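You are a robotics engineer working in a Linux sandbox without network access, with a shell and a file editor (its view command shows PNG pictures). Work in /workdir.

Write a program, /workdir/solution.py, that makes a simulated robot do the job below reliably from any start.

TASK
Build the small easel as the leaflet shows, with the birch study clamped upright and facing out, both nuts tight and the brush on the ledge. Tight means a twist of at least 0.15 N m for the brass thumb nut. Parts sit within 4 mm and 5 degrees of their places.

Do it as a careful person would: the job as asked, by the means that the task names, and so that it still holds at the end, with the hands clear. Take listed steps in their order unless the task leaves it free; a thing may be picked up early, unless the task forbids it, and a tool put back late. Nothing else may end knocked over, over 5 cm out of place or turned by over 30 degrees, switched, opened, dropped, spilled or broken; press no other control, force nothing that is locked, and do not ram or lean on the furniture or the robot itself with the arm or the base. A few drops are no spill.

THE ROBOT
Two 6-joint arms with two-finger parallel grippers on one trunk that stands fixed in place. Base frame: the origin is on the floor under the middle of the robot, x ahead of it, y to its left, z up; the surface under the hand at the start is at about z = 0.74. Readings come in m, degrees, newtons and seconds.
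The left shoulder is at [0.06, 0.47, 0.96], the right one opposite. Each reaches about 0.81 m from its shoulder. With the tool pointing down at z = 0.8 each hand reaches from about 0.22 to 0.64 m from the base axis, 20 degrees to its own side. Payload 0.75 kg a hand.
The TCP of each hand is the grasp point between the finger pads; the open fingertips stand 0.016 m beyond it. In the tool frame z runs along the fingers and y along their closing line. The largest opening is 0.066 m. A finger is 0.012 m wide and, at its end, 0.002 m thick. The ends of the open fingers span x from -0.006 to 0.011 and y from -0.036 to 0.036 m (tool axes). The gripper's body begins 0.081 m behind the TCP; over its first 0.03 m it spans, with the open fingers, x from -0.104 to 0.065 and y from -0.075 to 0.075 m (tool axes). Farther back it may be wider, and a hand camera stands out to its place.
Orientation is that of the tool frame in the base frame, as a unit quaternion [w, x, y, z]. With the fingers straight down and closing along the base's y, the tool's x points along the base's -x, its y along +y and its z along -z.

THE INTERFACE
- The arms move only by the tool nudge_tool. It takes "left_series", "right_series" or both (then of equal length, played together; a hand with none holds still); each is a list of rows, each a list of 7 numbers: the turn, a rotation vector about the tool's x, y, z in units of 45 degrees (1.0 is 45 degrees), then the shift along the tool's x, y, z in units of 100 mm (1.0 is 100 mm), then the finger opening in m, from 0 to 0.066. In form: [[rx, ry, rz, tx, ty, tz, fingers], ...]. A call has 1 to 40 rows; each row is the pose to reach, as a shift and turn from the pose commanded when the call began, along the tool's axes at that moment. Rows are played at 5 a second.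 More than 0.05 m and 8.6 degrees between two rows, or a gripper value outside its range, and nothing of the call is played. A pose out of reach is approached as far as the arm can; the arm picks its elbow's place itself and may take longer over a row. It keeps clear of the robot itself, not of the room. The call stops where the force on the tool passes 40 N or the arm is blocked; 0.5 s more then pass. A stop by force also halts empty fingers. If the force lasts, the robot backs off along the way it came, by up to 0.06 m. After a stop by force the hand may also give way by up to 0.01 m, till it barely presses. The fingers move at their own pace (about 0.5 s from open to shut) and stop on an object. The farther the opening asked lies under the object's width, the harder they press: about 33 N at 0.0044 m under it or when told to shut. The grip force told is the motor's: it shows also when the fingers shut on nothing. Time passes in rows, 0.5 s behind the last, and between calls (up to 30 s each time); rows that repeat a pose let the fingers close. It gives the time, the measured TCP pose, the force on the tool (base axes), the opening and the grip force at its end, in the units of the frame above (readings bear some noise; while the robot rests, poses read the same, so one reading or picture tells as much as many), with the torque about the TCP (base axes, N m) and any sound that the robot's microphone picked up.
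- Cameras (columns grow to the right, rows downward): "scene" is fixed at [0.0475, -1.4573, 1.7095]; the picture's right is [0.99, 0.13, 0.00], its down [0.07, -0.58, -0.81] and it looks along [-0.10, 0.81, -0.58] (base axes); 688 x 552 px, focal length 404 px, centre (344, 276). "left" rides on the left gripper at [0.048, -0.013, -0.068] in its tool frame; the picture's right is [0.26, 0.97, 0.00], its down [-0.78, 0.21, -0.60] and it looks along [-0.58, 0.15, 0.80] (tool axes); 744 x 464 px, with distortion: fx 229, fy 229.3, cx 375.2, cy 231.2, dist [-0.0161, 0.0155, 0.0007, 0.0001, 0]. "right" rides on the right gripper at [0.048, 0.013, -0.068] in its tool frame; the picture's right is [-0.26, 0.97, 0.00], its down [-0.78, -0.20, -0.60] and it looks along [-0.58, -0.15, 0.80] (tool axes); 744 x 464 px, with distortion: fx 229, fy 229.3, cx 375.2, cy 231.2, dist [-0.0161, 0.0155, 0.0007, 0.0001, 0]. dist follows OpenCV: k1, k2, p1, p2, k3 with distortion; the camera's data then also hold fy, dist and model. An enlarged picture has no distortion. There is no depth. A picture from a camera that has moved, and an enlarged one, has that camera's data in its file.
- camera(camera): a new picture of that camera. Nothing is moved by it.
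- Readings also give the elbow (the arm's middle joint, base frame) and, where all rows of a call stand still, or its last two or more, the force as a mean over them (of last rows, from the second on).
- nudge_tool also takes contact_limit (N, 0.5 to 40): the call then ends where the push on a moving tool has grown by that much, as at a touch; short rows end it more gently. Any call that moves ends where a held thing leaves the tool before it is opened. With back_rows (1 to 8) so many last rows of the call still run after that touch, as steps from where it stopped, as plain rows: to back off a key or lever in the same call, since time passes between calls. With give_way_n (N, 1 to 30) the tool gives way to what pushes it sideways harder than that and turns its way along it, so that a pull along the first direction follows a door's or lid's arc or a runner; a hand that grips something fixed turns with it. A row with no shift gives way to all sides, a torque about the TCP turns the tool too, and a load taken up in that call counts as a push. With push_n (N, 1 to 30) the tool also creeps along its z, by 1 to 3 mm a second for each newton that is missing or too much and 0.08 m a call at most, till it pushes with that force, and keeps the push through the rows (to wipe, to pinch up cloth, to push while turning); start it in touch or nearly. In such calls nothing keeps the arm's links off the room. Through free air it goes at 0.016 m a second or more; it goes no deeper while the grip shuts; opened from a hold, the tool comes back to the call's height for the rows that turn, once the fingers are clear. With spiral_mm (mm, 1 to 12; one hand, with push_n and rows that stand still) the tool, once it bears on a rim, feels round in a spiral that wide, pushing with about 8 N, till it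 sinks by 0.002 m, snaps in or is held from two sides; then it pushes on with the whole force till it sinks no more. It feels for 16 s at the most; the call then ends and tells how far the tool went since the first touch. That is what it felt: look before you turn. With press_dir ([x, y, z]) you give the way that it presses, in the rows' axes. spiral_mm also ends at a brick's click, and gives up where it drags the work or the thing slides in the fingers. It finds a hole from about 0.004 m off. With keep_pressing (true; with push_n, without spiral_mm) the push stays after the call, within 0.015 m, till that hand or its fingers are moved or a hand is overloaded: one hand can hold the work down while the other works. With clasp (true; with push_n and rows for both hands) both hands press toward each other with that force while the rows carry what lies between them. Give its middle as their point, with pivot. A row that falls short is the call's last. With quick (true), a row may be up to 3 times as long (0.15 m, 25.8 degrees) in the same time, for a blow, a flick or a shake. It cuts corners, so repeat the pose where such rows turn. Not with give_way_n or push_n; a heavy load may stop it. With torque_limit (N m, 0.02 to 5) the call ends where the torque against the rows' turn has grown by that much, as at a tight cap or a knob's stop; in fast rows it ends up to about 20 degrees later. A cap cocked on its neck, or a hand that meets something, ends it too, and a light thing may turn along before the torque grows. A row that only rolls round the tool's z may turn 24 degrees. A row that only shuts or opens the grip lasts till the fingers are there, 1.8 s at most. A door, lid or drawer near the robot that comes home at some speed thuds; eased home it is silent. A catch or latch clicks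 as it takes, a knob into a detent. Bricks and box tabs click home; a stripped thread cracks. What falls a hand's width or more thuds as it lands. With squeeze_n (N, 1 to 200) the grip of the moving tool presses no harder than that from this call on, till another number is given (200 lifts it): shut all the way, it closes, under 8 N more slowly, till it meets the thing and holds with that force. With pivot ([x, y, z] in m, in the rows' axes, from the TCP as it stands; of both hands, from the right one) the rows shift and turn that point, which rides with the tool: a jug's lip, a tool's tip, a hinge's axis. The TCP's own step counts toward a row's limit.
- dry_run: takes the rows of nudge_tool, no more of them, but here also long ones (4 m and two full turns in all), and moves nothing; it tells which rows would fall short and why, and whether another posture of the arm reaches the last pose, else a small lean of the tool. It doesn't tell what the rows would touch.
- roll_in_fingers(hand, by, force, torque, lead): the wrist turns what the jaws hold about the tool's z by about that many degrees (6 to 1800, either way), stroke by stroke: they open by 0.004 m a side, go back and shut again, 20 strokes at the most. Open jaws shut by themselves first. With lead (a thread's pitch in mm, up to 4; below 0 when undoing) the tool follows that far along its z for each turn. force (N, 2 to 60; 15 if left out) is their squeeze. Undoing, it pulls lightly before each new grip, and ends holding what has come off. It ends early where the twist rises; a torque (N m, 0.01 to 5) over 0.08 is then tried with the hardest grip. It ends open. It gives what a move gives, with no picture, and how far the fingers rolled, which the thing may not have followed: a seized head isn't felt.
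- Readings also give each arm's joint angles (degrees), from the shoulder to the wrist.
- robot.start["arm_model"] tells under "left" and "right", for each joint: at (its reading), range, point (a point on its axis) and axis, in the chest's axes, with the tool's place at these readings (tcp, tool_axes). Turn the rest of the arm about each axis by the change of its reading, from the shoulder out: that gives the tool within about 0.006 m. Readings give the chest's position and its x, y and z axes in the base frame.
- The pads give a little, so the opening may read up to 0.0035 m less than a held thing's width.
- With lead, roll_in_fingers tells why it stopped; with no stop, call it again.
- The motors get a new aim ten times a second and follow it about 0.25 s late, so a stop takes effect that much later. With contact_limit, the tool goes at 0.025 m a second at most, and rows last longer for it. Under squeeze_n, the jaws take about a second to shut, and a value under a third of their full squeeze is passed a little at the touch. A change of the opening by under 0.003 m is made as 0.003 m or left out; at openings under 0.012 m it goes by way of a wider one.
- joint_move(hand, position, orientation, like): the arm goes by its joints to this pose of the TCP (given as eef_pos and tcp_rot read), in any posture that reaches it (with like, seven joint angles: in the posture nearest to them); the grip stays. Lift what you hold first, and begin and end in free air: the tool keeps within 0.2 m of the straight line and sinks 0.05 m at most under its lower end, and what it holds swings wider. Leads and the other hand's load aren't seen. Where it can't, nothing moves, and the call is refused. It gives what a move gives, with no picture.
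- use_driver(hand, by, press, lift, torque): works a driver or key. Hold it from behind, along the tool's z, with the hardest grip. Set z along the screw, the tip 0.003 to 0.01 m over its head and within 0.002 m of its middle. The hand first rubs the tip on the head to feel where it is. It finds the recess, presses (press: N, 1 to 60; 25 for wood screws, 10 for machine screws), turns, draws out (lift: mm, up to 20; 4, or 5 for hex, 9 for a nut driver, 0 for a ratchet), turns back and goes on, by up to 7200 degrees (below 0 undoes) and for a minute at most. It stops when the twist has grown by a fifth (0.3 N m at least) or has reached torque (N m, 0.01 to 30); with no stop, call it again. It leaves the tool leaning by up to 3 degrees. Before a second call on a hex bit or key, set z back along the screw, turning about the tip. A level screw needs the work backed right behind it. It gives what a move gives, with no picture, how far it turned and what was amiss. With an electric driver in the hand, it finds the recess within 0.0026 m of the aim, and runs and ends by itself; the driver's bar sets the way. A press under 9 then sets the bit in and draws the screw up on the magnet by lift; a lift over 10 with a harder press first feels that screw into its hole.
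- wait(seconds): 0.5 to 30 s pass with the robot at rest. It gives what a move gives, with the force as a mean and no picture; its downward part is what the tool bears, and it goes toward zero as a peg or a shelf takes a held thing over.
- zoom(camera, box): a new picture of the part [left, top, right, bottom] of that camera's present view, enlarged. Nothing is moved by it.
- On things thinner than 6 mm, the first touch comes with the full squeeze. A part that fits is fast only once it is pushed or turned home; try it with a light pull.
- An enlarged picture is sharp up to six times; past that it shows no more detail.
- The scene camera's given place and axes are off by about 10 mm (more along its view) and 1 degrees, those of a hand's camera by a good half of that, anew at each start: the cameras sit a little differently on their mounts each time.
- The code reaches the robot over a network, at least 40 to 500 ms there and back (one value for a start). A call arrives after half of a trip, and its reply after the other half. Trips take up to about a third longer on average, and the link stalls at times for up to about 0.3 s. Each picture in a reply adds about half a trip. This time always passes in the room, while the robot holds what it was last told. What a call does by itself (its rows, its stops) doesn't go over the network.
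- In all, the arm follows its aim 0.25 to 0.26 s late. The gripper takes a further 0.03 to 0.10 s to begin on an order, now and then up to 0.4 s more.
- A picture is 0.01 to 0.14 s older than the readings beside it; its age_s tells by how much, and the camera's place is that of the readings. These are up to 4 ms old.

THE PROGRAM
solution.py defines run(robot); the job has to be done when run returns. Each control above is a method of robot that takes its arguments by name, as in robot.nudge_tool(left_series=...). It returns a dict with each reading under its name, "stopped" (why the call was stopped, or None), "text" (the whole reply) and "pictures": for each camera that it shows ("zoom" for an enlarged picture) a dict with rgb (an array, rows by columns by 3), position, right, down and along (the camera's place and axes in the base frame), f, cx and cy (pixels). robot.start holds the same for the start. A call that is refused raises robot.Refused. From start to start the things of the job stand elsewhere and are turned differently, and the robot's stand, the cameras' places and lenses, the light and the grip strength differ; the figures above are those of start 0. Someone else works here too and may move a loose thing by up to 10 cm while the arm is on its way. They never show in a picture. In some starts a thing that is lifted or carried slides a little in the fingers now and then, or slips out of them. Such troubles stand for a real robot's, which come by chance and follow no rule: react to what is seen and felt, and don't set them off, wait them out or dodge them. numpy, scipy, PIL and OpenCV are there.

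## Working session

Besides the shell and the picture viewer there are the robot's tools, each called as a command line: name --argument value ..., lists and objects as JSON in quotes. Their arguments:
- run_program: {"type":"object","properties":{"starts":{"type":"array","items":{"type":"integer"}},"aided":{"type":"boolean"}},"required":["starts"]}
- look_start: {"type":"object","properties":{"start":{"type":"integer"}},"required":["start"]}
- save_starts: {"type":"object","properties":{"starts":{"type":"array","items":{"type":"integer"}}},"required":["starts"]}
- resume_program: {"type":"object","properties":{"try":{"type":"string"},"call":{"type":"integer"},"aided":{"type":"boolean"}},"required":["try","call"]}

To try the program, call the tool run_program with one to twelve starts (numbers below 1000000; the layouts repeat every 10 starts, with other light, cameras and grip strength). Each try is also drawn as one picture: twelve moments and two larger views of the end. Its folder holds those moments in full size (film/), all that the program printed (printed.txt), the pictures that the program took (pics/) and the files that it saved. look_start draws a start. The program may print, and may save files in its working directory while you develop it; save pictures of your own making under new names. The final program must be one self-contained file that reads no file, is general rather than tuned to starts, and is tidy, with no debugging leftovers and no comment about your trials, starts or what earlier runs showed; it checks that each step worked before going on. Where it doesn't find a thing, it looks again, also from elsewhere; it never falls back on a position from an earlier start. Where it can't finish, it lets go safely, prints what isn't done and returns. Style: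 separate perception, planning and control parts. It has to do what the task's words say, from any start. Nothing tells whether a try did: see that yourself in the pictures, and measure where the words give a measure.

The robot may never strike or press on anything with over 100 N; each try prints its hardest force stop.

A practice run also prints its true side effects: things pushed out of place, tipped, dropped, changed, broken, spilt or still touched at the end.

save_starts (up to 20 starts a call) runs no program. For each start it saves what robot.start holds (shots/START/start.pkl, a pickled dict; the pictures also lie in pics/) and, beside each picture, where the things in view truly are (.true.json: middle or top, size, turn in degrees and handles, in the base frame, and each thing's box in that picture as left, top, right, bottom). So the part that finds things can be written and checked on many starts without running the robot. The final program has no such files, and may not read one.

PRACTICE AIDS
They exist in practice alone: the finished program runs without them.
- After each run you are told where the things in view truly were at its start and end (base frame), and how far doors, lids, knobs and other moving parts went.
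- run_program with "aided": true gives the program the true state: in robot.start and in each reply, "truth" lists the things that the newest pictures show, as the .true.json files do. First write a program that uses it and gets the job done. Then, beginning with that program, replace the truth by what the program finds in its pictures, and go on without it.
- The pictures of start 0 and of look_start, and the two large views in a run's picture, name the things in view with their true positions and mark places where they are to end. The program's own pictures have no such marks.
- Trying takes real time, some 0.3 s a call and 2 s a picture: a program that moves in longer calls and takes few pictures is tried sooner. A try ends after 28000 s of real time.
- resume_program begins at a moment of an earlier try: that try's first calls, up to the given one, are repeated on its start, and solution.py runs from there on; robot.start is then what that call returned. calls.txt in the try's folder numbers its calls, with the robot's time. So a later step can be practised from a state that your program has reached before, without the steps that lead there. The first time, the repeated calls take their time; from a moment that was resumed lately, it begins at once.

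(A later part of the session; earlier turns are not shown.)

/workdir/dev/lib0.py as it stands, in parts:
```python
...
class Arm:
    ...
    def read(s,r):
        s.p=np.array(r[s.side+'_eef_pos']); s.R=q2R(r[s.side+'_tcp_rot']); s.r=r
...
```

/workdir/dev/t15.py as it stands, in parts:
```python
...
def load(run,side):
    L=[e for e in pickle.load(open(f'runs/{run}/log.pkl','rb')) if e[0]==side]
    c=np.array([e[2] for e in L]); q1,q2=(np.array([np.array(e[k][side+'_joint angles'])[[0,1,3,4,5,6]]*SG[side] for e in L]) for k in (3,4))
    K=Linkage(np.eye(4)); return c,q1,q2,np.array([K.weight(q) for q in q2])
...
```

```bash
cd /workdir; cat src/k_planner.py dev/env.py dev/tools.py dev/mock.py dev/t21.py
```

```text
# ============================================================================
# PLANNING 3: the next step that brings a part nearer to its seat, and where to watch from
# ============================================================================

# action: "seat", "hand over" or "lay". place: the part's pose at the end of it. grasp: that of the other hand.
Step = collections.namedtuple("Step", "action cost place grasp")
RESTING = {"left": shift(0.3, 0.43, 1.06) @ ry(180), "right": shift(0.3, -0.43, 1.06) @ ry(180)}


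class Planner:
    def __init__(self, tracker):
        self.tracker, self.rng = tracker, np.random.default_rng(0)

    def scenery(self, without=()):
        """The bodies of the room and of all parts that no hand holds."""
        tracker = self.tracker
        bodies = [(ROBOT_AND_TABLE, tracker.place("trunk"))]
        if tracker.knows("board"):
            bodies.append((BEYOND_BOARD, tracker.place("board")))
        free = [name for name in tracker.parts() if name not in without and tracker.parent[name] not in SIDES]
        return bodies + [(shape_of(name), tracker.place(name)) for name in free]

    def arm(self, side, angles=None):
        """The bodies of an arm and of what it holds."""
        tracker = self.tracker
        bodies = arm_bodies(tracker.linkage(side), side, tracker.angles(side) if angles is None else angles, tracker.opening[side])
        return bodies + [(shape_of(name), bodies[-1][1] @ tracker.local[name]) for name in tracker.children(side)]

    def space(self, side, bodies):
        """The room for an arm with what it holds."""
        name = self.tracker.held(side)
        return Space(self.tracker.linkage(side), side, bodies, name and (shape_of(name), self.tracker.local[name]))

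    def route(self, side, goal):
        space = self.space(side, self.scenery() + self.arm(OTHER[side]))
        return space.route(self.tracker.angles(side), goal, self.tracker.opening[side])

    def costs(self, side, name, grasps, places, lift=EZ * LIFT):
        """For each grasp and place, the cost of taking the part from there or of setting it down."""
        if not len(grasps) or not len(places):
            return np.full((len(grasps), max(1, len(places))), np.inf)
        lines = lines_of(np.array(places), grasps, lift)
        space = Space(self.tracker.linkage(side), side, self.scenery((name,)))
        cost = space.cost_along(lines.reshape(-1, *lines.shape[2:]), np.repeat(grasps.openings, len(places)))
        return cost.reshape(len(grasps), len(places))

    # ---- seats

    def easel(self):
        return self.tracker.place("base") @ SOCKETS

    def seats(self, name):
        """The poses in the room, all alike, of the first seat for this kind of part that is still free."""
        tracker, fitting = self.tracker, FITTINGS_OF[kind(name)]
        taken = [tracker.place(other)[:3, 3] for other in tracker.children("base") if kind(other) == kind(name) and other != name]
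        seats = [self.easel() @ seat for seat in fitting.seats]
        seat = next(seat for seat in seats if all(np.linalg.norm(seat[:3, 3] - spot) > 0.03 for spot in taken))
        return seat @ np.array(fitting.alike)

    def seating_costs(self, side, name, grasps):
        fitting, up = FITTINGS_OF[kind(name)], self.easel()[:3, 2]
        places = shift(*up * fitting.drop) @ self.seats(name)
        usable = coaxial(grasps) if kind(name) == "nut" else np.ones(len(grasps), bool)
        costs = np.full((len(grasps), len(places)), np.inf)
        costs[usable] = self.costs(side, name, grasps[usable], places, up * (fitting.rise + HOVER))
        return costs

    def final_grasps(self, name):
        """For each arm the best grasps in which it can seat the part."""
        grasps = grasps_of(kind(name))
        return {side: grasps.best(self.seating_costs(side, name, grasps).min(axis=1), 400) for side in SIDES}

    # ---- steps with a part in the hand: each gives, for the best of some grasps, its index and the Step

    def seat(self, side, name, grasps, finals):
        costs = self.seating_costs(side, name, grasps) + grasps.costs[:, None]
        index, seat = np.unravel_index(costs.argmin(), costs.shape)
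        return index, Step("seat", costs[index, seat], self.seats(name)[seat], None)

    def hand_over(self, side, name, grasps, finals):
        best = 0, Step("hand over", np.inf, None, None)
        for index in range(min(len(grasps), 24)):
            if grasps.costs[index] < best[1].cost - 0.5 and (index < 8 or best[1].place is None):
                step = self.meeting(side, name, grasps[index], finals[OTHER[side]])
                best = min(best, (index, step), key=lambda entry: entry[1].cost)
        return best

    def meeting(self, side, name, grasp, wanted):
        """A pose in the air at which the other hand can take the part in one of the wanted grasps."""
        tracker, other, none = self.tracker, OTHER[side], Step("hand over", np.inf, None, None)
        if not len(wanted):
            return none
        backs = np.array([shift(z=-back) for back in (0, STAND_OFF / 2, STAND_OFF)])
        giving = grasp.poses[0] @ backs
        giver = Obstacles([(shape, tool) for tool in giving for shape in (HANDS[side], finger_blocks(round(1000 * grasp.openings[0])))])
        gaps = np.min([giver.hand_gaps(other, wanted.poses @ back, wanted.openings, 0.012) for back in backs], axis=0)
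        wanted = wanted.best(np.where(gaps > 0.005, 0.004 / np.maximum(gaps, 0.005), np.inf), 24)
        if not len(wanted):
            return none
        turns = Rotation.random(2500, random_state=self.rng).as_matrix()
        middles = self.rng.uniform((0.28, -0.16, 0.93), (0.52, 0.16, 1.18), (len(turns), 3))
        places = poses(turns, middles - turns @ shape_of(name).centre)
        own = tracker.linkage(side).solve(places[:, None] @ giving)
        free = np.isfinite(own).all(axis=(1, 2))
        places, own = places[free], own[free]
        theirs = tracker.linkage(other).solve(places[:, None, None] @ wanted.poses[:, None] @ backs)
        costs = wanted.costs + strain(theirs).max(axis=2) + strain(own).max(axis=1)[:, None]
        costs += np.nan_to_num(self.way(other, theirs[:, :, 0]) + self.way(side, own[:, :1]))
        scenery = self.scenery((name,))
        for flat in np.argsort(costs, axis=None)[:60]:
            at, index = np.unravel_index(flat, costs.shape)
            if not np.isfinite(costs[at, index]):
                break
            arms = {side: (own[at], grasp.openings[0]), other: (theirs[at, index], wanted.openings[index])}
            gaps = [Obstacles(scenery).gaps_of(shape_of(name), places[at:at + 1])[0] - 0.02]
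            for arm, (angles, opening) in arms.items():
                facing = arm_bodies(tracker.linkage(OTHER[arm]), OTHER[arm], arms[OTHER[arm]][0][0], arms[OTHER[arm]][1])
                load = shape_of(name), inv(grasp.poses[0] if arm == side else wanted.poses[index])
                gaps.append(Space(tracker.linkage(arm), arm, facing).gaps(angles, opening).min() - 0.004)
                gaps.append(Space(tracker.linkage(arm), arm, scenery, load).gaps(angles, opening).min() - PATH_GAP)
            if min(gaps) > 0:
                return Step("hand over", grasp.costs[0] + costs[at, index], places[at], wanted[index])
        return none

    def way(self, side, angles):
        """A small cost for the way that an arm has to go."""
        return 0.3 * np.abs(angles - self.tracker.angles(side)) @ LEVERS

    def spots(self, name, way, count=1500):
        """Free poses on the board at which the part could be laid."""
        board, shape = self.tracker.place("board"), shape_of(name)
        points = apply(board, np.c_[self.rng.uniform(-BOARD_HALF, BOARD_HALF, (count, 2)), np.zeros(count)])
        yaws = poses(spin(2, self.rng.uniform(0, 360, count)), points * [1, 1, 0])
        places = yaws @ laid(name, way)
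        corners = np.einsum("nij,cj->nci", (inv(board) @ places)[:, :2], np.c_[shape.corners.reshape(-1, 3), np.ones(8 * len(shape.corners))])
        places = places[np.all(np.abs(corners) < BOARD_HALF - 0.012, axis=(1, 2))]
        others = [body for body in self.scenery((name, "board")) if body[0] is not ROBOT_AND_TABLE] + [(FITTINGS, board)]
        return places[Obstacles(others).gaps_of(shape, places, 0.025) > 0.018]

    def lay_for(self, side, name, grasps, takers, spots):
        """Laying the part on one of some spots, from which an arm can take it in one of its grasps (takers)."""
        later = np.full(len(spots), np.inf)
        for arm, wanted in takers.items():
            if len(wanted):
                later = np.minimum(later, (self.costs(arm, name, wanted, spots) + wanted.costs[:, None]).min(axis=0))
        good = np.argsort(later)[:min(120, np.isfinite(later).sum())]
        if not len(good):
            return 0, Step("lay", np.inf, None, None)
        grasps = grasps[np.arange(min(len(grasps), 80))]
        alike = np.array(FITTINGS_OF[kind(name)].alike if len(grasps) == 1 else [np.eye(4)])
        places = (spots[good, None] @ alike).reshape(-1, 4, 4)
        costs = self.costs(side, name, grasps, places) + grasps.costs[:, None] + np.repeat(later[good], len(alike))
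        index, spot = np.unravel_index(costs.argmin(), costs.shape)
        return index, Step("lay", costs[index, spot], places[spot], None)

    def lay(self, side, name, grasps, finals):
        takers = {arm: wanted[self.spread_out(wanted, 24)] for arm, wanted in finals.items()}
        return self.lay_for(side, name, grasps, takers, self.spots(name, WAYS_TO_LIE[kind(name)][0])[:400])

    def spread_out(self, grasps, count):
        return self.rng.permutation(min(len(grasps), 4 * count))[:count]

    def lay_aside(self, side, name, grasps, finals, allowed=None):
        """Laying the part the usual way up where the other arm, or failing that this one, gets at it easily."""
        spots = self.spots(name, WAYS_TO_LIE[kind(name)][0])
        spots = (spots if allowed is None else spots[allowed(spots)])[:200]
        every = grasps_of(kind(name))
        from_above = every[(laid(name, WAYS_TO_LIE[kind(name)][0]) @ every.poses)[:, 2, 2] < -0.6]
        sample = from_above[self.spread_out(from_above, 60)]
        takers = {OTHER[side]: sample, side: Grasps(sample.poses, sample.widths, sample.costs + 3)}
        return self.lay_for(side, name, grasps, takers, spots)

    def hand_back(self, side, name, grasps, finals):
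        """Handing the part over in any grasp, for a fresh start."""
        every = grasps_of(kind(name))
        return self.hand_over(side, name, grasps, {OTHER[side]: every.best(self.rng.uniform(0, 2, len(every)), 400)})

    def choose(self, name, options, steps=None):
        """The simplest kind of step that is open to some arm in one of its grasps (options), at the least cost."""
        finals, best = self.final_grasps(name), None
        for extra, step_with in enumerate(steps or (self.seat, self.hand_over, self.lay, self.lay_aside, self.hand_back)):
            if best and (best[0] < extra + 1.5 or extra > 2):
                break
            for side, grasps in options.items():
                if len(grasps):
                    index, step = step_with(side, name, grasps, finals)
                    if np.isfinite(step.cost) and (best is None or step.cost + extra < best[0]):
                        best = step.cost + extra, side, grasps[index], step
        return best and best[1:]

    def first_step(self, name, steps=None):
        """The arm and the grasp that should take up a part, with the Step to follow; or None."""
        grasps, place = grasps_of(kind(name)), self.tracker.place(name)
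        return self.choose(name, {side: grasps.best(self.costs(side, name, grasps, [place])[:, 0], 400) for side in SIDES}, steps)

    def next_step(self, name, steps=None):
        """The same for a part that is held."""
        side = self.tracker.parent[name]
        grasp = Grasps([inv(self.tracker.local[name])], [self.tracker.opening[side]], [0.0])
        return self.choose(name, {side: grasp}, steps)

    # ---- views

    def viewpoints(self, side, focus, distances, elevations, bodies, count=1500):
        """Free postures in which the camera has the focus in its open upper half, with their costs and cameras."""
        rng, mount = self.rng, self.tracker.local[side + " camera"]
        around = spin(2, rng.uniform(0, 360, count)) @ spin(1, 90 + rng.uniform(*elevations, count))
        turns = around @ spin(2, rng.uniform(0, 360, count)) @ spin(0, rng.uniform(-33, -20, count))
        cameras = poses(turns, focus - around[:, :, 2] * rng.uniform(*distances, (count, 1)))
        angles = self.tracker.linkage(side).solve(cameras @ inv(mount))
        costs = strain(angles) + np.nan_to_num(self.way(side, angles))
        order = np.argsort(costs)[:min(250, np.isfinite(costs).sum())]
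        order = order[self.space(side, bodies).gaps(angles[order], self.tracker.opening[side]) > PATH_GAP + 0.006]
        return angles[order], costs[order], cameras[order]

    def view(self, side, focus, subjects, distances=(0.12, 0.32), elevations=(5, 80), busy=(), used=()):
        """Postures, the best first, from which a camera sees the edges of some bodies (subjects) near the focus.
        They keep clear of the busy bodies, and differ from the camera positions already used."""
        bodies = self.scenery() + self.arm(OTHER[side])
        angles, costs, cameras = self.viewpoints(side, focus, distances, elevations, bodies + list(busy))
        solids = [solid for shape, place in bodies[2:] for solid in shape.solids_at(place)]
        for k, eye in enumerate(cameras[:70, :3, 3]):
            costs[k] += 6 * np.linalg.norm(eye - focus) + sum(max(0, 2 - angle_between(eye - focus, old - focus) / 25) for old in used)
            moved = [(np.c_[planes[:, :3], planes[:, 3] - planes[:, :3] @ eye], centre - eye, radius) for planes, centre, radius in solids]
            for shape, place in subjects:
                points, _, _, seen = shape.contour(apply(inv(place), eye))
                points = apply(place, points)
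                near = np.argsort(np.linalg.norm(points - focus, axis=1))[:400:4]
                shown = seen[near] & ~hidden(points[near] - eye, moved)
                costs[k] -= 1.5 * np.log(shown.mean() + 0.02)
        return angles[np.argsort(costs[:70])]


import pickle,time,json,sys,glob,os
for f in sorted(glob.glob('/workdir/src/*.py')): exec(compile(open(f).read(),f,'exec'))
exec(open('/workdir/dev/tools.py').read())
np.set_printoptions(precision=2,suppress=True,linewidth=170)
U=np.array([1e3,1e3,1e3,57.3,57.3,57.3])
def overlay(pic,items,name=None):
    im=np.clip(pic.rgb,0,255).astype(np.uint8)
    for o,ag in items:
        for k,u in enumerate(o.pixels):
            c=(0,0,255) if ag is None else ((0,200,0) if ag[k]>.3 else (255,0,0))
            cv2.circle(im,tuple(int(v) for v in np.rint(u*8)),8,c,-1,cv2.LINE_AA,3)
    if name: cv2.putText(im,name,(5,18),0,.55,(255,0,255),2)
    return im
def sheet(ims,fn,n=3,scale=1):
    while len(ims)%n: ims=ims+[ims[0]*0]
    h=max(i.shape[0] for i in ims); w=max(i.shape[1] for i in ims)
    ims=[np.pad(i,((0,h-i.shape[0]),(0,w-i.shape[1]),(0,0))) for i in ims]
    W=np.vstack([np.hstack(ims[k:k+n]) for k in range(0,len(ims),n)])
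    cv2.imwrite(fn,cv2.resize(W,None,fx=scale,fy=scale,interpolation=cv2.INTER_AREA)[...,::-1])
def campose(p):
    u,_,v=np.linalg.svd(np.c_[p['right'],p['down'],p['along']]); return pose(u@v,p['position'])
def drawblocks(im,pic,poses,halves,col=(255,255,0)):
    S=np.array(list(itertools.product((-1,1),repeat=3)))
    for M,h in zip(poses,halves):
        P=apply(M,S*h); u=pic.project(P)
        for a in range(8):
            for b in (1,2,4):
                if a<a^b and P[a,2]>.01 and P[a^b,2]>.01: cv2.line(im,tuple(int(v) for v in u[a]),tuple(int(v) for v in u[a^b]),col,1,cv2.LINE_AA)
def logpics(run,tag): return [e for e in pickle.load(open(f'/workdir/runs/{run}/log.pkl','rb')) if e[0]=='pic' and e[2] in tag]
BASES={0:(.507,-.12),1:(.457,-.07),2:(.507,-.07),3:(.507,-.02),4:(.507,-.02),5:(.457,-.12),6:(.557,-.02),7:(.457,-.07),8:(.507,-.02),9:(.457,-.07)}
def things(n):
    T={}
    for f in glob.glob(f'/workdir/shots/{n}/pics/*.true.json'):
        for t in json.load(open(f))['things']: T[(t['name'],tuple(np.round(t['centre'][:2],2)))]=t
    return list(T.values())
def world(n):
    T=Tracker([0,0,.96]); b=BASES[n]; cov=spread(.1,.1)
    T.add('base','room',shift(*b,.751),cov); T.add('board','room',shift(*b,.751)@BOARD_FROM_BASE,cov); T.add('study','room',T.place('board')@HOLDER,cov)
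    T.add('brush','room',T.place('board')@RESTS@shift(z=.014),cov); c={'upright':0,'nut':0}
    for t in sorted(things(n),key=lambda t:t['centre'][1]):
        k={'easel upright':'upright','easel mast':'mast','easel ledge':'ledge','easel clamp block':'clamp','easel head rail':'rail','brass thumb nut':'nut'}.get(t['name'])
        if not k: continue
        name=k
        if k in c: c[k]+=1; name=f'{k} {c[k]}'
        P=laid(name,rz(t['yaw']+90)@WAYS_TO_LIE[k][0],*t['centre'][:2])
        if k=='nut' and t['tilt']>20: P=pose(ry(t['tilt']),t['centre'])@shift(z=-.008)
        T.add(name,'room',P,cov)
    for s in SIDES: T.moved(s,T.linkage(s).solve(RESTING[s]))
    return T
def describe(T,side,tool): 
    z=tool[:3,2]; return 'az %.0f pitch %.0f q %s'%(np.degrees(np.arctan2(z[1],z[0])),np.degrees(np.arcsin(-z[2])),np.round(T.linkage(side).solve(tool)).astype(int))
def pretend(T,P,name,steps=None,verbose=True,once=False):
    t=time.time(); r=P.first_step(name,steps)
    for k in range(6):
        if not r: print('   ',name,'NO PLAN'); break
        side,g,step=r
        if T.parent[name]=='room':
            tool=T.place(name)@g.poses[0]; print(f'  {name}: {side} picks at',apply(g.poses[0],PINCH)*1e3,describe(T,side,tool))
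            T.moved(side,T.linkage(side).solve(shift(z=.05)@tool)); T.add(name,side,inv(g.poses[0]),spread(.1,.1)); T.opening[side]=g.widths[0]
        print(f'      {step.action} cost {step.cost:.1f}',describe(T,side,step.place@g.poses[0]),middle_of(name,step.place).round(3),'%.1fs'%(time.time()-t)); t=time.time()
        goal=T.linkage(side).solve((shift(*P.easel()[:3,2]*(FITTINGS_OF[kind(name)].rise+HOVER)) if step.action=='seat' else shift(z=.05*(step.action=='lay')))@step.place@g.poses[0])
        if P.route(side,goal) is None: print('      NO ROUTE')
        T.moved(side,T.linkage(side).solve(RESTING[side])); T.opening[side]=.066
        if step.action=='hand over':
            o=OTHER[side]; T.moved(o,T.linkage(o).solve(step.place@step.grasp.poses[0])); T.add(name,o,inv(step.grasp.poses[0]),spread(.1,.1)); T.opening[o]=step.grasp.widths[0]
            print('         to',apply(step.grasp.poses[0],PINCH)*1e3); r=P.next_step(name)
        elif step.action=='lay':
            T.add(name,'room',step.place,spread(.1,.1))
            if once: return
            r=P.first_step(name)
        else: T.add(name,'base',inv(T.place('base'))@step.place,spread(.1,.1)); return
    T.add(name,'base',inv(T.place('base'))@P.seats(name)[0],spread(.1,.1))
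exec(open('dev/env.py').read()); exec(open('dev/mock.py').read()); np.set_printoptions(precision=3)
for n in map(int,sys.argv[1]):
    T=world(n); P=Planner(T); print('layout',n,BASES[n],[k for k in LOOSE_PARTS if not T.knows(k)])
    for name in ('upright 1','upright 2','ledge','mast','study','clamp','rail','brush'):
        if T.knows(name): pretend(T,P,name)
```

View /workdir/start0/pics/000_scene.png

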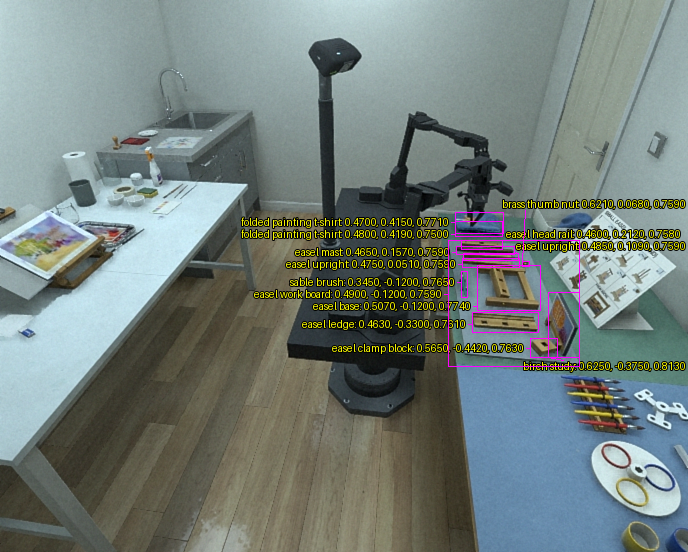

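```bash
cd /workdir; git add -A >/dev/null 2>&1; cat .gitignore; git commit -qm "perception and planning sources" ; ls pics | head -80; cat dev/t19.py; cat dev/lib1.py
```

```text
runs
shots
pics
start0
*.pkl
lay0.png
lay1.png
leaf.png
m.png
m2.png
m3.png
exec(open('dev/env.py').read())
def refine(side,M,q):
    K=Linkage(shift(0,0,.96)@SHOULDERS[side]); J=K.jacobian(q); W=np.linalg.inv(spread(.06,.05))
    return q+np.degrees(np.linalg.solve(J.T@W@J+np.eye(6)/np.radians(.04)**2,J.T@W@to_twist(inv(K.tool(q))@M)))
for run,b in (('009_start10',(.507,-.12)),('009_start15',(.457,-.12))):
    L=[e for e in pickle.load(open(f'runs/{run}/log.pkl','rb')) if e[0]=='pic']
    T=Tracker([0,0,.96]); T.add('base','room',shift(*b,.751),spread((5,5,.1),(.02,.02,1))); S=[]; prev=None
    for _,side,tag,p,M,q,w,_ in L:
        q=refine(side,M,q); T.moved(side,q); pic=Picture(p); cam=side+' camera'; t=time.time()
        if tag=='fing':
            f=fit_shape(pic,finger_tips(w),*T.belief(cam,side)); T.take(cam,side,f); continue
        pr,cov=T.belief(cam,'base'); f=fit_shape(pic,SHAPES['base'],pr,cov+spread(.5,.1),finger_shadows(66).solids_at(inv(T.local[cam])))
        tool=T.place('base')@inv(f.place)@inv(T.local[cam]); e=to_twist(inv(T.place(side+' joints'))@tool); dq=np.degrees(np.linalg.solve(ARM.jacobian(q),e))
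        if tag=='back': print(side,'read dq',q-prev[0],'true-read change',dq-prev[1],(e-prev[2])*U)
        S.append(e*U)
        if f.quality>.5: T.take(cam,'base',f)
        tool=T.place('base')@inv(f.place)@inv(T.local[cam]); e=to_twist(inv(T.place(side+' joints'))@tool); prev=(q,np.degrees(np.linalg.solve(ARM.jacobian(q),e)),e)
    S=np.array(S); print('innov',S[8:30].std(0),S[38:].std(0))
import time, pickle, json
CAMX={'left':T(rv([-31.2,-24,72.4]),[.048,-.013,-.068]),'right':T(rv([-25.7,-33.4,100.8]),[.048,.013,-.068])}
LOG=[]
class Arm:
    def __init__(s,robot,side):
        s.robot=robot; s.side=side; s.read(robot.start); s.C=s.M.copy(); s.w=0.066
    def read(s,r):
        s.M=T(q2R(r[s.side+'_tcp_rot']),r[s.side+'_eef_pos']); s.q=canon(s.side,r[s.side+'_joint angles']); s.r=r
    def near(s,M,q=None):
        q=s.q if q is None else q
        c=ik(s.side,M)
        return min(c,key=lambda a:np.abs(a-q).sum()) if c else None
    def play(s,poses,hold=0,**kw):
        poses=list(poses)+[poses[-1]]*hold
        while poses:
            part,poses=poses[:40],poses[40:]
            rows=[]
            for P in part:
                D=inv(s.C)@P; rows.append([*map(float,lg(D[:3,:3])/45),*map(float,D[:3,3]/.1),float(s.w)])
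            r=s.robot.nudge_tool(**{s.side+'_series':rows},**kw); s.read(r); s.C=part[-1]
            LOG.append(('move',s.side,s.C.copy(),{k:v for k,v in r.items() if k!='pictures'}))
            extra=[l for l in r['text'].split('\n') if not l.startswith(('left_','right_','chest','clock','right joints','left joints'))]
            if r['stopped'] or extra: print('  !',r['stopped'],extra)
            if r['stopped'] or 'out of reach' in r['text']: s.C=s.M.copy(); break
        return r
    def report(s,tag=''):
        qc=s.near(s.C)
        print(tag,s.side,s.C[:3,3],'err',((s.M-s.C)[:3,3]*1000).round(1),lg(s.M[:3,:3]@s.C[:3,:3].T).round(2),'dq',None if qc is None else (s.q-qc).round(1),'F',s.r[s.side+'_ft_force'],'w',s.r[s.side+'_width'])
    def line(s,M,step=0.04,ang=8.0,w=None,**kw):
        if w is not None: s.w=w
        d=M[:3,3]-s.C[:3,3]; v=lg(M[:3,:3]@s.C[:3,:3].T)
        n=max(1,int(np.ceil(max(np.linalg.norm(d)/step,np.linalg.norm(v)/ang))))
        return s.play([T(rv(v*k/n)@s.C[:3,:3],s.C[:3,3]+d*k/n) for k in range(1,n+1)],**kw)
    def joint(s,q,step=0.04,ang=8.0,w=None,**kw):
        if w is not None: s.w=w
        q0=s.near(s.C)
        P=[fk(s.side,q0+(q-q0)*k/200) for k in range(201)]
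        c=np.r_[0,np.cumsum([max(np.linalg.norm((b-a)[:3,3])/step,np.linalg.norm(lg(a[:3,:3].T@b[:3,:3]))/ang,np.abs(q-q0).max()/200/12) for a,b in zip(P,P[1:])])]
        n=max(1,int(np.ceil(c[-1])))
        return s.play([fk(s.side,q0+(q-q0)*np.interp(c[-1]*k/n,c,np.arange(201)/200)) for k in range(1,n+1)],**kw)
    def view_pose(s,target,dist,az,el,pix=(375,130),zmin=0.80,prefer=None):
        """camera at target+dist*dir(az,el); the target at pixel pix"""
        d=np.array([np.cos(np.radians(az))*np.cos(np.radians(el)),np.sin(np.radians(az))*np.cos(np.radians(el)),np.sin(np.radians(el))])
        c=np.array(target)+d*dist; ray=unit([(pix[0]-375)/229,(pix[1]-231)/229,1])
        R0=Rot.align_vectors([-d],[ray])[0].as_matrix(); best=None
        for a in range(0,360,10):
            M=T(rv(d*a)@R0,c)@inv(CAMX[s.side])
            pts=np.array([[0,.036,.016],[0,-.036,.016],[.065,0,-.08],[-.104,0,-.08],[0,.075,-.08],[0,-.075,-.08],[0,0,-.25]])@M[:3,:3].T+M[:3,3]
            if pts[:,2].min()<zmin: continue
            for q in ik(s.side,M):
                if q[4]<15 or q[2]<22 or np.min(np.r_[q-LO,HI-q])<4: continue
                cost=np.abs(q-(s.q if prefer is None else prefer))[3:].sum()
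                if best is None or cost<best[0]: best=(cost,q)
        return None if best is None else best[1]
    def shot(s,target=None,size=0.2,tag=''):
        if target is None: r=s.robot.camera(camera=s.side); p=r['pictures'][s.side]
        else:
            X=inv(s.M@CAMX[s.side])@np.r_[target,1]; u=375+229*X[0]/X[2]; v=231+229*X[1]/X[2]; h=max(229*size/2/X[2],39); w=h*744/464
            w=min(w,371); h=min(h,231); u=np.clip(u,w,743-w); v=np.clip(v,h,463-h)
            r=s.robot.zoom(camera=s.side,box=[int(u-w),int(v-h),int(u+w),int(v+h)]); p=r['pictures']['zoom']
        LOG.append(('pic',s.side,tag,p,s.M.copy(),s.q.copy(),s.r[s.side+'_width'],r.get('truth')))
        return p
def dump(): pickle.dump(LOG,open('log.pkl','wb'))bash: git: command not found
```

```bash
cd /workdir; ls runs; cat dev/e8.py; cut -c1-260 runs/012_*/printed.txt | head -90
```

```text
002_start0
003_start0
004_start1
004_start2
004_start3
004_start4
004_start5
004_start6
004_start7
004_start8
004_start9
005_start5
006_start5
007_start5
008_start5
009_start10
009_start13
009_start15
010_start2
011_start10
011_start2
012_start2
def run(robot):
    a=Arm(robot,'right'); s='right'
    M=T(Rz(30)@Ry(-45)@DOWN,[.55,-.2,.97]); r=robot.joint_move(hand=s,position=[float(v) for v in M[:3,3]],orientation=R2q(M[:3,:3])); a.read(r); a.C=M.copy()
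    P=lambda *v:T(M[:3,:3],M[:3,3]+np.array(v)/1000)
    def go(tag,poses,**kw): a.play(poses,**kw); LOG[-1]=(tag,)+LOG[-1][1:]
    for k in range(10): go('zero',[M])
    for k in range(1,31): go('x',[P(.5*k,0,0)])
    for k in range(1,31): go('y',[P(15,.5*k,0)])
    for k in range(1,41): go('z',[P(15,15,-.5*k)])
    for k in range(8):
        go('up',[P(15,15,20)]); go('down1',[P(15,15,-20)])
    for k in range(8):
        go('up',[P(15,15,20)]); go('down10',[P(15,15,20-4*i) for i in range(1,11)])
    for k in range(8):
        go('up',[P(15+k*.3,15+k*.3,20+k*.3)]); go('down10s',[P(15+k*.3,15+k*.3,20+k*.3-4*i) for i in range(1,11)])
    dump()
```

```bash
cd /workdir; cat dev/e7.py dev/e6.py; for r in 011_start2 010_start2; do echo $r; cut -c1-420 runs/$r/printed.txt | grep -v '^$' | head -40; done
```

```text
def run(robot):
    rng=np.random.default_rng(1); A={s:Arm(robot,s) for s in ('left','right')}
    PT=np.array([[0,.036,.016],[0,-.036,.016],[.065,0,-.08],[-.104,0,-.08],[0,.075,-.08],[0,-.075,-.08],[0,0,-.2],[0,0,-.13]])
    def ok(a,q):
        M=fk(a.side,q); P=PT@M[:3,:3].T+M[:3,3]
        return P[:,2].min()>.92 and P[:,0].max()<.66 and P[:,0].min()>.2 and (P[:,1]*(1 if a.side=='left' else -1)).min()>.03
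    for s,a in A.items():
        M=T(DOWN,[.35,.35 if s=='left' else -.35,1.03]); r=robot.joint_move(hand=s,position=[float(v) for v in M[:3,3]],orientation=R2q(M[:3,:3])); a.read(r); a.C=M.copy(); a.c=a.near(M)
    for n in range(90):
        goal={}
        for s,a in A.items():
            while True:
                size=[1,.15,.03][n%3]
                q=a.c+rng.normal(size=6)*size*np.array([15,18,25,25,25,35])
                if np.any(q<[-80,-50,28,-110,20,-160]) or np.any(q>[80,55,140,110,92,160]): continue
                if all(ok(a,a.c+(q-a.c)*t) for t in np.linspace(0,1,12)): break
            goal[s]=q
        N=2
        while True:
            P={s:[fk(s,a.c+(goal[s]-a.c)*k/N) for k in range(N+1)] for s,a in A.items()}
            if all(np.linalg.norm((y-x)[:3,3])<.035 and np.linalg.norm(lg(x[:3,:3].T@y[:3,:3]))<7 for p in P.values() for x,y in zip(p,p[1:])): break
            N+=1
        rows={s:[[*map(float,lg((inv(p[0])@x)[:3,:3])/45),*map(float,(inv(p[0])@x)[:3,3]/.1),.066] for x in p[1:]] for s,p in P.items()}
        r=robot.nudge_tool(left_series=rows['left'],right_series=rows['right']); r2=robot.wait(seconds=.5)
        if r['stopped'] or 'reach' in r['text']: print(r['text'][-300:]); break
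        for s,a in A.items(): a.c=goal[s]; LOG.append((s,n,a.c.copy(),{k:v for k,v in r.items() if k.startswith(s)},{k:v for k,v in r2.items() if k.startswith(s)}))
    dump()
def run(robot):
    R=Arm(robot,'right'); L=Arm(robot,'left')
    r=robot.zoom(camera='right',box=[0,0,744,464]); print([k for k in r if not k.startswith(('left','right'))], r['text'][:300]); print({k:v for k,v in r['pictures']['zoom'].items() if k!='rgb'}, r['pictures']['zoom']['rgb'].shape)
    def jm(A,M):
        t=A.r['clock']; r=robot.joint_move(hand=A.side,position=[float(v) for v in M[:3,3]],orientation=R2q(M[:3,:3])); A.read(r); A.C=M.copy(); A.report('jm %.1fs'%(r['clock']-t))
    jm(L,T(DOWN,[.3,.42,1.05])); L.line(L.C,hold=2); L.report('hold')
    for p in ([.5,.42,1.05],[.5,.2,1.05],[.3,.2,1.05],[.3,.42,1.05]): L.line(T(DOWN,p)); L.report()
    jm(L,T(DOWN,[.3,.42,1.05]))
    L.line(T(DOWN,[.3,.42,1.0])); L.report()
    # pressing, layout 2: free board near (.47,-.29)
    for Rm in (DOWN, Rz(24)@Ry(-50)@DOWN, Rz(-40)@Ry(-45)@DOWN):
        tip=np.array([.47,-.29,.751]); M=T(Rm,tip-Rm[:,2]*.016)
        up=lambda d,v=(0,0,0): T(Rm,M[:3,3]+[0,0,d]+np.array(v))
        R.joint(R.near(up(.15)),w=0.0); R.line(up(.04))
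        for d in (.025,.015,.005,-.005,-.012,-.02,-.03):
            R.line(up(d),hold=3); LOG.append(('mark','z',d))
        for v in ((.008,0,0),(.016,0,0),(0,0,0),(-.008,0,0),(-.016,0,0),(0,0,0),(0,.008,0),(0,.016,0),(0,0,0),(0,-.008,0),(0,-.016,0),(0,0,0)):
            R.line(up(-.03,v),hold=3); LOG.append(('mark','xy',v))
        R.line(up(.15))
    dump()
011_start2
010_start2
['stopped', 'text', '1.00 times; it has an f, cx and cy of its own', 'pictures'] 1.00 times; it has an f, cx and cy of its own
{'position': array([ 0.2925, -0.0885,  1.0907]), 'right': array([ 0.2519,  0.9675, -0.0205]), 'down': array([ 0.7847, -0.1919,  0.5896]), 'along': array([ 0.5664, -0.1646, -0.8075]), 'f': 228.2, 'cx': 374.4, 'cy': 230.5, 'age_s': 0.026} (462, 744, 3)
jm 2.0s left [0.3  0.42 1.05] err [ 0.7 -0.7 -3.8] [ 0.11  0.8  -0.11] dq [-0.   0.8  0.1 -0.1 -0.1  0.1] F [1.0, -1.1, 1.7] w 0.066
hold left [0.3  0.42 1.05] err [ 0.2 -0.6 -3.8] [ 0.11  0.8  -0.11] dq [-0.   0.7  0.2 -0.1 -0.1  0.1] F [2.3, -0.7, 0.9] w 0.066
 left [0.5  0.42 1.05] err [-4.3 -2.2 -9.7] [0.11 1.15 0.  ] dq [-0.3  0.   1.9 -0.1 -0.6 -0.3] F [-4.6, 0.4, -1.3] w 0.066
 left [0.5  0.2  1.05] err [-1.8  0.  -9.5] [ 0.57  1.15 -0.46] dq [-0.1  0.3  1.4 -0.1 -0.4  0.4] F [-6.3, 3.9, -1.3] w 0.066
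 left [0.3  0.2  1.05] err [ 0.8 -1.6 -9.6] [ 0.92  0.92 -0.34] dq [-0.   1.3  0.3 -0.1 -0.2  0.3] F [3.1, -3.4, 0.4] w 0.066
 left [0.3  0.42 1.05] err [ 1.9 -0.4 -4.4] [0.23 0.57 0.23] dq [-0.   0.9  0.1 -0.  -0.4 -0.2] F [2.6, -1.2, 1.4] w 0.066
jm 1.0s left [0.3  0.42 1.05] err [ 0.8 -0.4 -4.4] [0.11 0.57 0.11] dq [-0.   0.7  0.3 -0.  -0.3 -0.1] F [3.0, -1.8, 1.0] w 0.066
 left [0.3  0.42 1.  ] err [-1.2  0.  -1.8] [0.11 0.23 0.11] dq [-0.   0.1  0.2 -0.  -0.  -0.1] F [-0.2, 0.0, 0.9] w 0.066
  ! stopped in row 3 (right hand): the force on the tool passed its limit at 45 N (the readings are from after the stop); the commanded pose is now the measured one ['stops so far: 1, the hardest at 45 N', 'stopped in row 3 (right hand): the force on the tool passed its limit at 45 N (the readings are from after the stop); the commanded pose is now the measured one']
  ! stopped in row 3 (right hand): the force on the tool passed its limit at 40 N (the readings are from after the stop); the commanded pose is now the measured one ['stops so far: 2, the hardest at 45 N', 'stopped in row 3 (right hand): the force on the tool passed its limit at 40 N (the readings are from after the stop); the commanded pose is now the measured one']
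  ! stopped in row 3 (right hand): the force on the tool passed its limit at 40 N (the readings are from after the stop); the commanded pose is now the measured one ['stops so far: 3, the hardest at 45 N', 'stopped in row 3 (right hand): the force on the tool passed its limit at 40 N (the readings are from after the stop); the commanded pose is now the measured one']
  ! None ['stops so far: 3, the hardest at 45 N']
  ! None ['stops so far: 3, the hardest at 45 N']
  ! None ['stops so far: 3, the hardest at 45 N']
  ! None ['stops so far: 3, the hardest at 45 N']
  ! None ['stops so far: 3, the hardest at 45 N']
  ! None ['stops so far: 3, the hardest at 45 N']
  ! None ['stops so far: 3, the hardest at 45 N']
  ! None ['stops so far: 3, the hardest at 45 N']
  ! None ['stops so far: 3, the hardest at 45 N']
  ! None ['stops so far: 3, the hardest at 45 N']
  ! None ['stops so far: 3, the hardest at 45 N']
  ! None ['stops so far: 3, the hardest at 45 N']
  ! None ['stops so far: 3, the hardest at 45 N']
  ! None ['stops so far: 3, the hardest at 45 N']
  ! None ['stops so far: 3, the hardest at 45 N']
  ! None ['stops so far: 3, the hardest at 45 N']
  ! None ['stops so far: 3, the hardest at 45 N']
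  ! None ['stops so far: 3, the hardest at 45 N']
  ! stopped in row 3 (right hand): the force on the tool passed its limit at 40 N (the readings are from after the stop); the commanded pose is now the measured one ['stops so far: 4, the hardest at 45 N', 'stopped in row 3 (right hand): the force on the tool passed its limit at 40 N (the readings are from after the stop); the commanded pose is now the measured one']
  ! stopped in row 3 (right hand): the force on the tool passed its limit at 45 N (the readings are from after the stop); the commanded pose is now the measured one ['stops so far: 5, the hardest at 45 N', 'stopped in row 3 (right hand): the force on the tool passed its limit at 45 N (the readings are from after the stop); the commanded pose is now the measured one']
  ! stopped in row 3 (right hand): the force on the tool passed its limit at 46 N (the readings are from after the stop); the commanded pose is now the measured one ['stops so far: 6, the hardest at 46 N', 'stopped in row 3 (right hand): the force on the tool passed its limit at 46 N (the readings are from after the stop); the commanded pose is now the measured one']
  ! stopped in row 3 (right hand): the force on the tool passed its limit at 54 N (the readings are from after the stop); the commanded pose is now the measured one ['stops so far: 7, the hardest at 54 N', 'stopped in row 3 (right hand): the force on the tool passed its limit at 54 N (the readings are from after the stop); the commanded pose is now the measured one']
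  ! None ['stops so far: 7, the hardest at 54 N']
  ! None ['stops so far: 7, the hardest at 54 N']
  ! None ['stops so far: 7, the hardest at 54 N']
  ! stopped in row 3 (right hand): the force on the tool passed its limit at 46 N (the readings are from after the stop); the commanded pose is now the measured one ['stops so far: 8, the hardest at 54 N', 'stopped in row 3 (right hand): the force on the tool passed its limit at 46 N (the readings are from after the stop); the commanded pose is now the measured one']
  ! stopped in row 4 (right hand): the force on the tool passed its limit at 45 N (the readings are from after the stop); the commanded pose is now the measured one ['stops so far: 9, the hardest at 54 N', 'stopped in row 4 (right hand): the force on the tool passed its limit at 45 N (the readings are from after the stop); the commanded pose is now the measured one']
```

```bash
cd /workdir; cat > dev/t22.py <<'E'
exec(open('dev/env.py').read())
L=pickle.load(open('runs/010_start2/log.pkl','rb'))
for e in L:
    if e[0]=='move' and e[1]=='right':
        r=e[3]; C=e[2]
        print('%.1f'%r['clock'],(C[:3,3]*1e3).round(1),np.array(r['right_eef_pos'])*1e3,r['right_ft_force'],(r['stopped'] or '')[:30])
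print(r['text']); print({k:v for k,v in r.items() if k!='text'})
E
python dev/t22.py | cut -c1-900 | head -70
```

```text
15.0 [ 470. -290.  917.] [ 471.  -289.3  919.8] [1.9, 0.7, 0.3] 
16.3 [ 470. -290.  807.] [ 473.8 -287.6  812.7] [0.5, 0.2, 1.3] 
17.8 [ 470. -290.  792.] [ 474.4 -287.3  796.5] [0.1, -0.4, 1.8] 
19.3 [ 470. -290.  782.] [ 474.5 -287.2  787.2] [0.9, 0.5, 1.3] 
20.9 [ 470. -290.  772.] [ 473.4 -287.5  776.3] [1.3, 0.0, 1.6] 
22.4 [ 470. -290.  762.] [ 473.6 -287.8  766.7] [0.9, -0.2, 4.9] 
23.9 [ 470. -290.  755.] [ 473.8 -287.8  766.6] [-4.7, -3.3, 14.8] 
25.5 [ 470. -290.  747.] [ 474.6 -287.   766.6] [-10.9, -5.7, 26.9] 
26.6 [ 470. -290.  737.] [ 474.6 -283.8  766.9] [0.2, -0.9, 0.3] stopped in row 3 (right hand):
27.9 [ 478. -290.  737.] [ 479.1 -283.3  766.7] [-1.3, -1.0, 4.4] stopped in row 3 (right hand):
29.1 [ 486. -290.  737.] [ 486.8 -280.1  766.6] [0.6, -0.3, 3.0] stopped in row 3 (right hand):
30.6 [ 470. -290.  737.] [ 486.8 -280.5  766.6] [-2.0, 0.9, 33.0] 
32.2 [ 462. -290.  737.] [ 486.3 -280.6  766.8] [5.2, 3.7, 25.8] 
33.7 [ 454. -290.  737.] [ 483.1 -281.7  766.9] [11.7, 3.7, 21.0] 
35.3 [ 470. -290.  737.] [ 484.1 -281.8  766.9] [-5.1, -2.0, 27.0] 
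36.8 [ 470. -282.  737.] [ 484.4 -281.9  766.9] [-7.0, -5.7, 30.1] 
38.3 [ 470. -274.  737.] [ 484.8 -281.5  766.8] [-11.3, -9.4, 32.3] 
40.0 [ 470. -290.  737.] [ 484.6 -281.2  766.7] [-5.5, -2.3, 35.2] 
41.6 [ 470. -298.  737.] [ 484.3 -281.2  766.7] [-2.7, 1.2, 32.8] 
43.1 [ 470. -306.  737.] [ 484.  -280.9  766.7] [-0.1, 4.2, 29.0] 
44.6 [ 470. -290.  737.] [ 484.3 -281.2  766.8] [-6.3, -2.6, 28.9] 
46.4 [ 470. -290.  917.] [ 465.8 -290.3  907.6] [1.0, -0.3, -2.3] 
48.5 [ 458.8 -295.   911.3] [ 459.1 -293.   909.5] [3.0, 1.2, 0.0] 
49.8 [ 458.8 -295.   801.3] [ 459.6 -293.3  809. ] [-0.8, 0.2, 0.8] 
51.3 [ 458.8 -295.   786.3] [ 457.3 -294.7  790.1] [-2.9, -0.7, 2.5] 
52.9 [ 458.8 -295.   776.3] [ 457.8 -294.8  780. ] [-2.1, -0.9, 2.5] 
54.4 [ 458.8 -295.   766.3] [ 456.9 -295.2  770.5] [-1.7, -0.6, 2.2] 
56.0 [ 458.8 -295.   756.3] [ 458.5 -294.8  763.1] [-1.5, -1.0, 3.4] 
57.5 [ 458.8 -295.   749.3] [ 463.1 -292.9  762.5] [-5.5, -2.4, 14.9] 
58.9 [ 458.8 -295.   741.3] [ 464.5 -292.4  764. ] [-2.4, -0.1, 4.7] stopped in row 3 (right hand):
60.1 [ 458.8 -295.   731.3] [ 474.7 -287.8  768.2] [-0.4, -0.1, 0.4] stopped in row 3 (right hand):
61.2 [ 466.8 -295.   731.3] [ 476.  -288.   767.4] [-1.3, -0.5, 4.2] stopped in row 3 (right hand):
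62.5 [ 474.8 -295.   731.3] [ 487.7 -284.5  768.5] [-0.9, -0.6, 4.9] stopped in row 3 (right hand):
64.2 [ 458.8 -295.   731.3] [ 487.9 -285.6  771.6] [10.2, 4.0, 28.6] 
65.7 [ 450.8 -295.   731.3] [ 484.3 -289.3  771.3] [14.5, 3.2, 29.8] 
67.3 [ 442.8 -295.   731.3] [ 481.9 -291.1  772.3] [17.5, 3.7, 30.0] 
68.5 [ 458.8 -295.   731.3] [ 482.1 -290.3  771.1] [-1.0, 0.1, 1.4] stopped in row 3 (right hand):
70.2 [ 458.8 -287.   731.3] [ 482.7 -290.3  769.4] [-2.8, -0.6, 3.9] stopped in row 4 (right hand):
71.8 [ 458.8 -279.   731.3] [ 483.4 -292.6  767.5] [-3.0, 0.1, 5.3] stopped in row 4 (right hand):
73.2 [ 458.8 -295.   731.3] [ 483.  -290.4  768. ] [-3.3, -0.8, 5.5] stopped in row 4 (right hand):
75.0 [ 458.8 -303.   731.3] [ 482.4 -288.7  768.9] [2.7, 3.7, 34.6] 
76.5 [ 458.8 -311.   731.3] [ 482.  -288.8  768.9] [7.1, 8.0, 28.0] 
78.0 [ 458.8 -295.   731.3] [ 483.6 -293.6  767.6] [0.8, -3.6, 37.6] 
79.7 [ 458.8 -295.   911.3] [ 453.8 -299.4  901.7] [-0.4, 0.0, -3.0] 
82.7 [ 461.3 -282.7  912.3] [ 458.2 -287.4  911.2] [-3.0, -3.0, 0.4] 
84.0 [ 461.3 -282.7  802.3] [ 463.6 -282.7  806.7] [0.3, -0.5, 1.5] 
85.5 [ 461.3 -282.7  787.3] [ 463.1 -283.5  790.6] [-0.9, 0.3, 1.4] 
87.0 [ 461.3 -282.7  777.3] [ 462.4 -284.3  779.2] [-0.9, -1.2, 1.7] 
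88.6 [ 461.3 -282.7  767.3] [ 463.4 -284.2  774.5] [-4.8, -2.8, 11.6] 
90.1 [ 461.3 -282.7  757.3] [ 466.2 -283.1  774.6] [-8.9, -4.5, 22.7] 
91.6 [ 461.3 -282.7  750.3] [ 468.2 -282.2  774.5] [-13.7, -6.3, 32.9] 
92.8 [ 461.3 -282.7  742.3] [ 470.2 -280.5  774.7] [0.4, -0.1, 1.8] stopped in row 3 (right hand):
94.1 [ 461.3 -282.7  732.3] [ 474.3 -278.1  774.7] [2.1, 1.9, 1.3] stopped in row 4 (right hand):
95.8 [ 469.3 -282.7  732.3] [ 487.2 -271.2  774.7] [-2.8, -1.0, 36.9] 
97.3 [ 477.3 -282.7  732.3] [ 494.6 -271.9  774.9] [-3.1, -2.8, 35.3] 
98.9 [ 461.3 -282.7  732.3] [ 487.2 -270.3  774.8] [3.0, 3.4, 36.8] 
100.1 [ 453.3 -282.7  732.3] [ 480.  -267.8  774.8] [0.7, 0.4, 0.6] stopped in row 3 (right hand):
101.9 [ 445.3 -282.7  732.3] [ 474.9 -269.4  774.7] [2.7, 3.4, 38.7] 
103.5 [ 461.3 -282.7  732.3] [ 482.  -270.3  774.9] [-3.1, -1.7, 35.3] 
105.0 [ 461.3 -274.7  732.3] [ 485.4 -265.5  775. ] [-3.1, -3.2, 34.1] 
106.5 [ 461.3 -266.7  732.3] [ 485.1 -257.3  774.9] [-2.9, -3.3, 33.7] 
108.1 [ 461.3 -282.7  732.3] [ 487.5 -267.2  775. ] [3.5, 4.5, 37.3] 
109.6 [ 461.3 -290.7  732.3] [ 488.5 -275.9  774.8] [3.3, 3.6, 37.0] 
111.1 [ 461.3 -298.7  732.3] [ 488.2 -283.   774.7] [3.3, 3.5, 37.8] 
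112.7 [ 461.3 -282.7  732.3] [ 484.9 -272.3  774.9] [-2.1, -3.4, 35.5] 
114.4 [ 461.3 -282.7  912.3] [ 458.7 -288.9  904.3] [-0.1, -0.3, -2.3] 
clock: 114.4
left_eef_pos: [0.2977, 0.4201, 0.9963]
left_tcp_rot: [-0.003, -0.001, 1.0, 0.001]
left_ft_force: [0.1, -0.2, -0.7]
```

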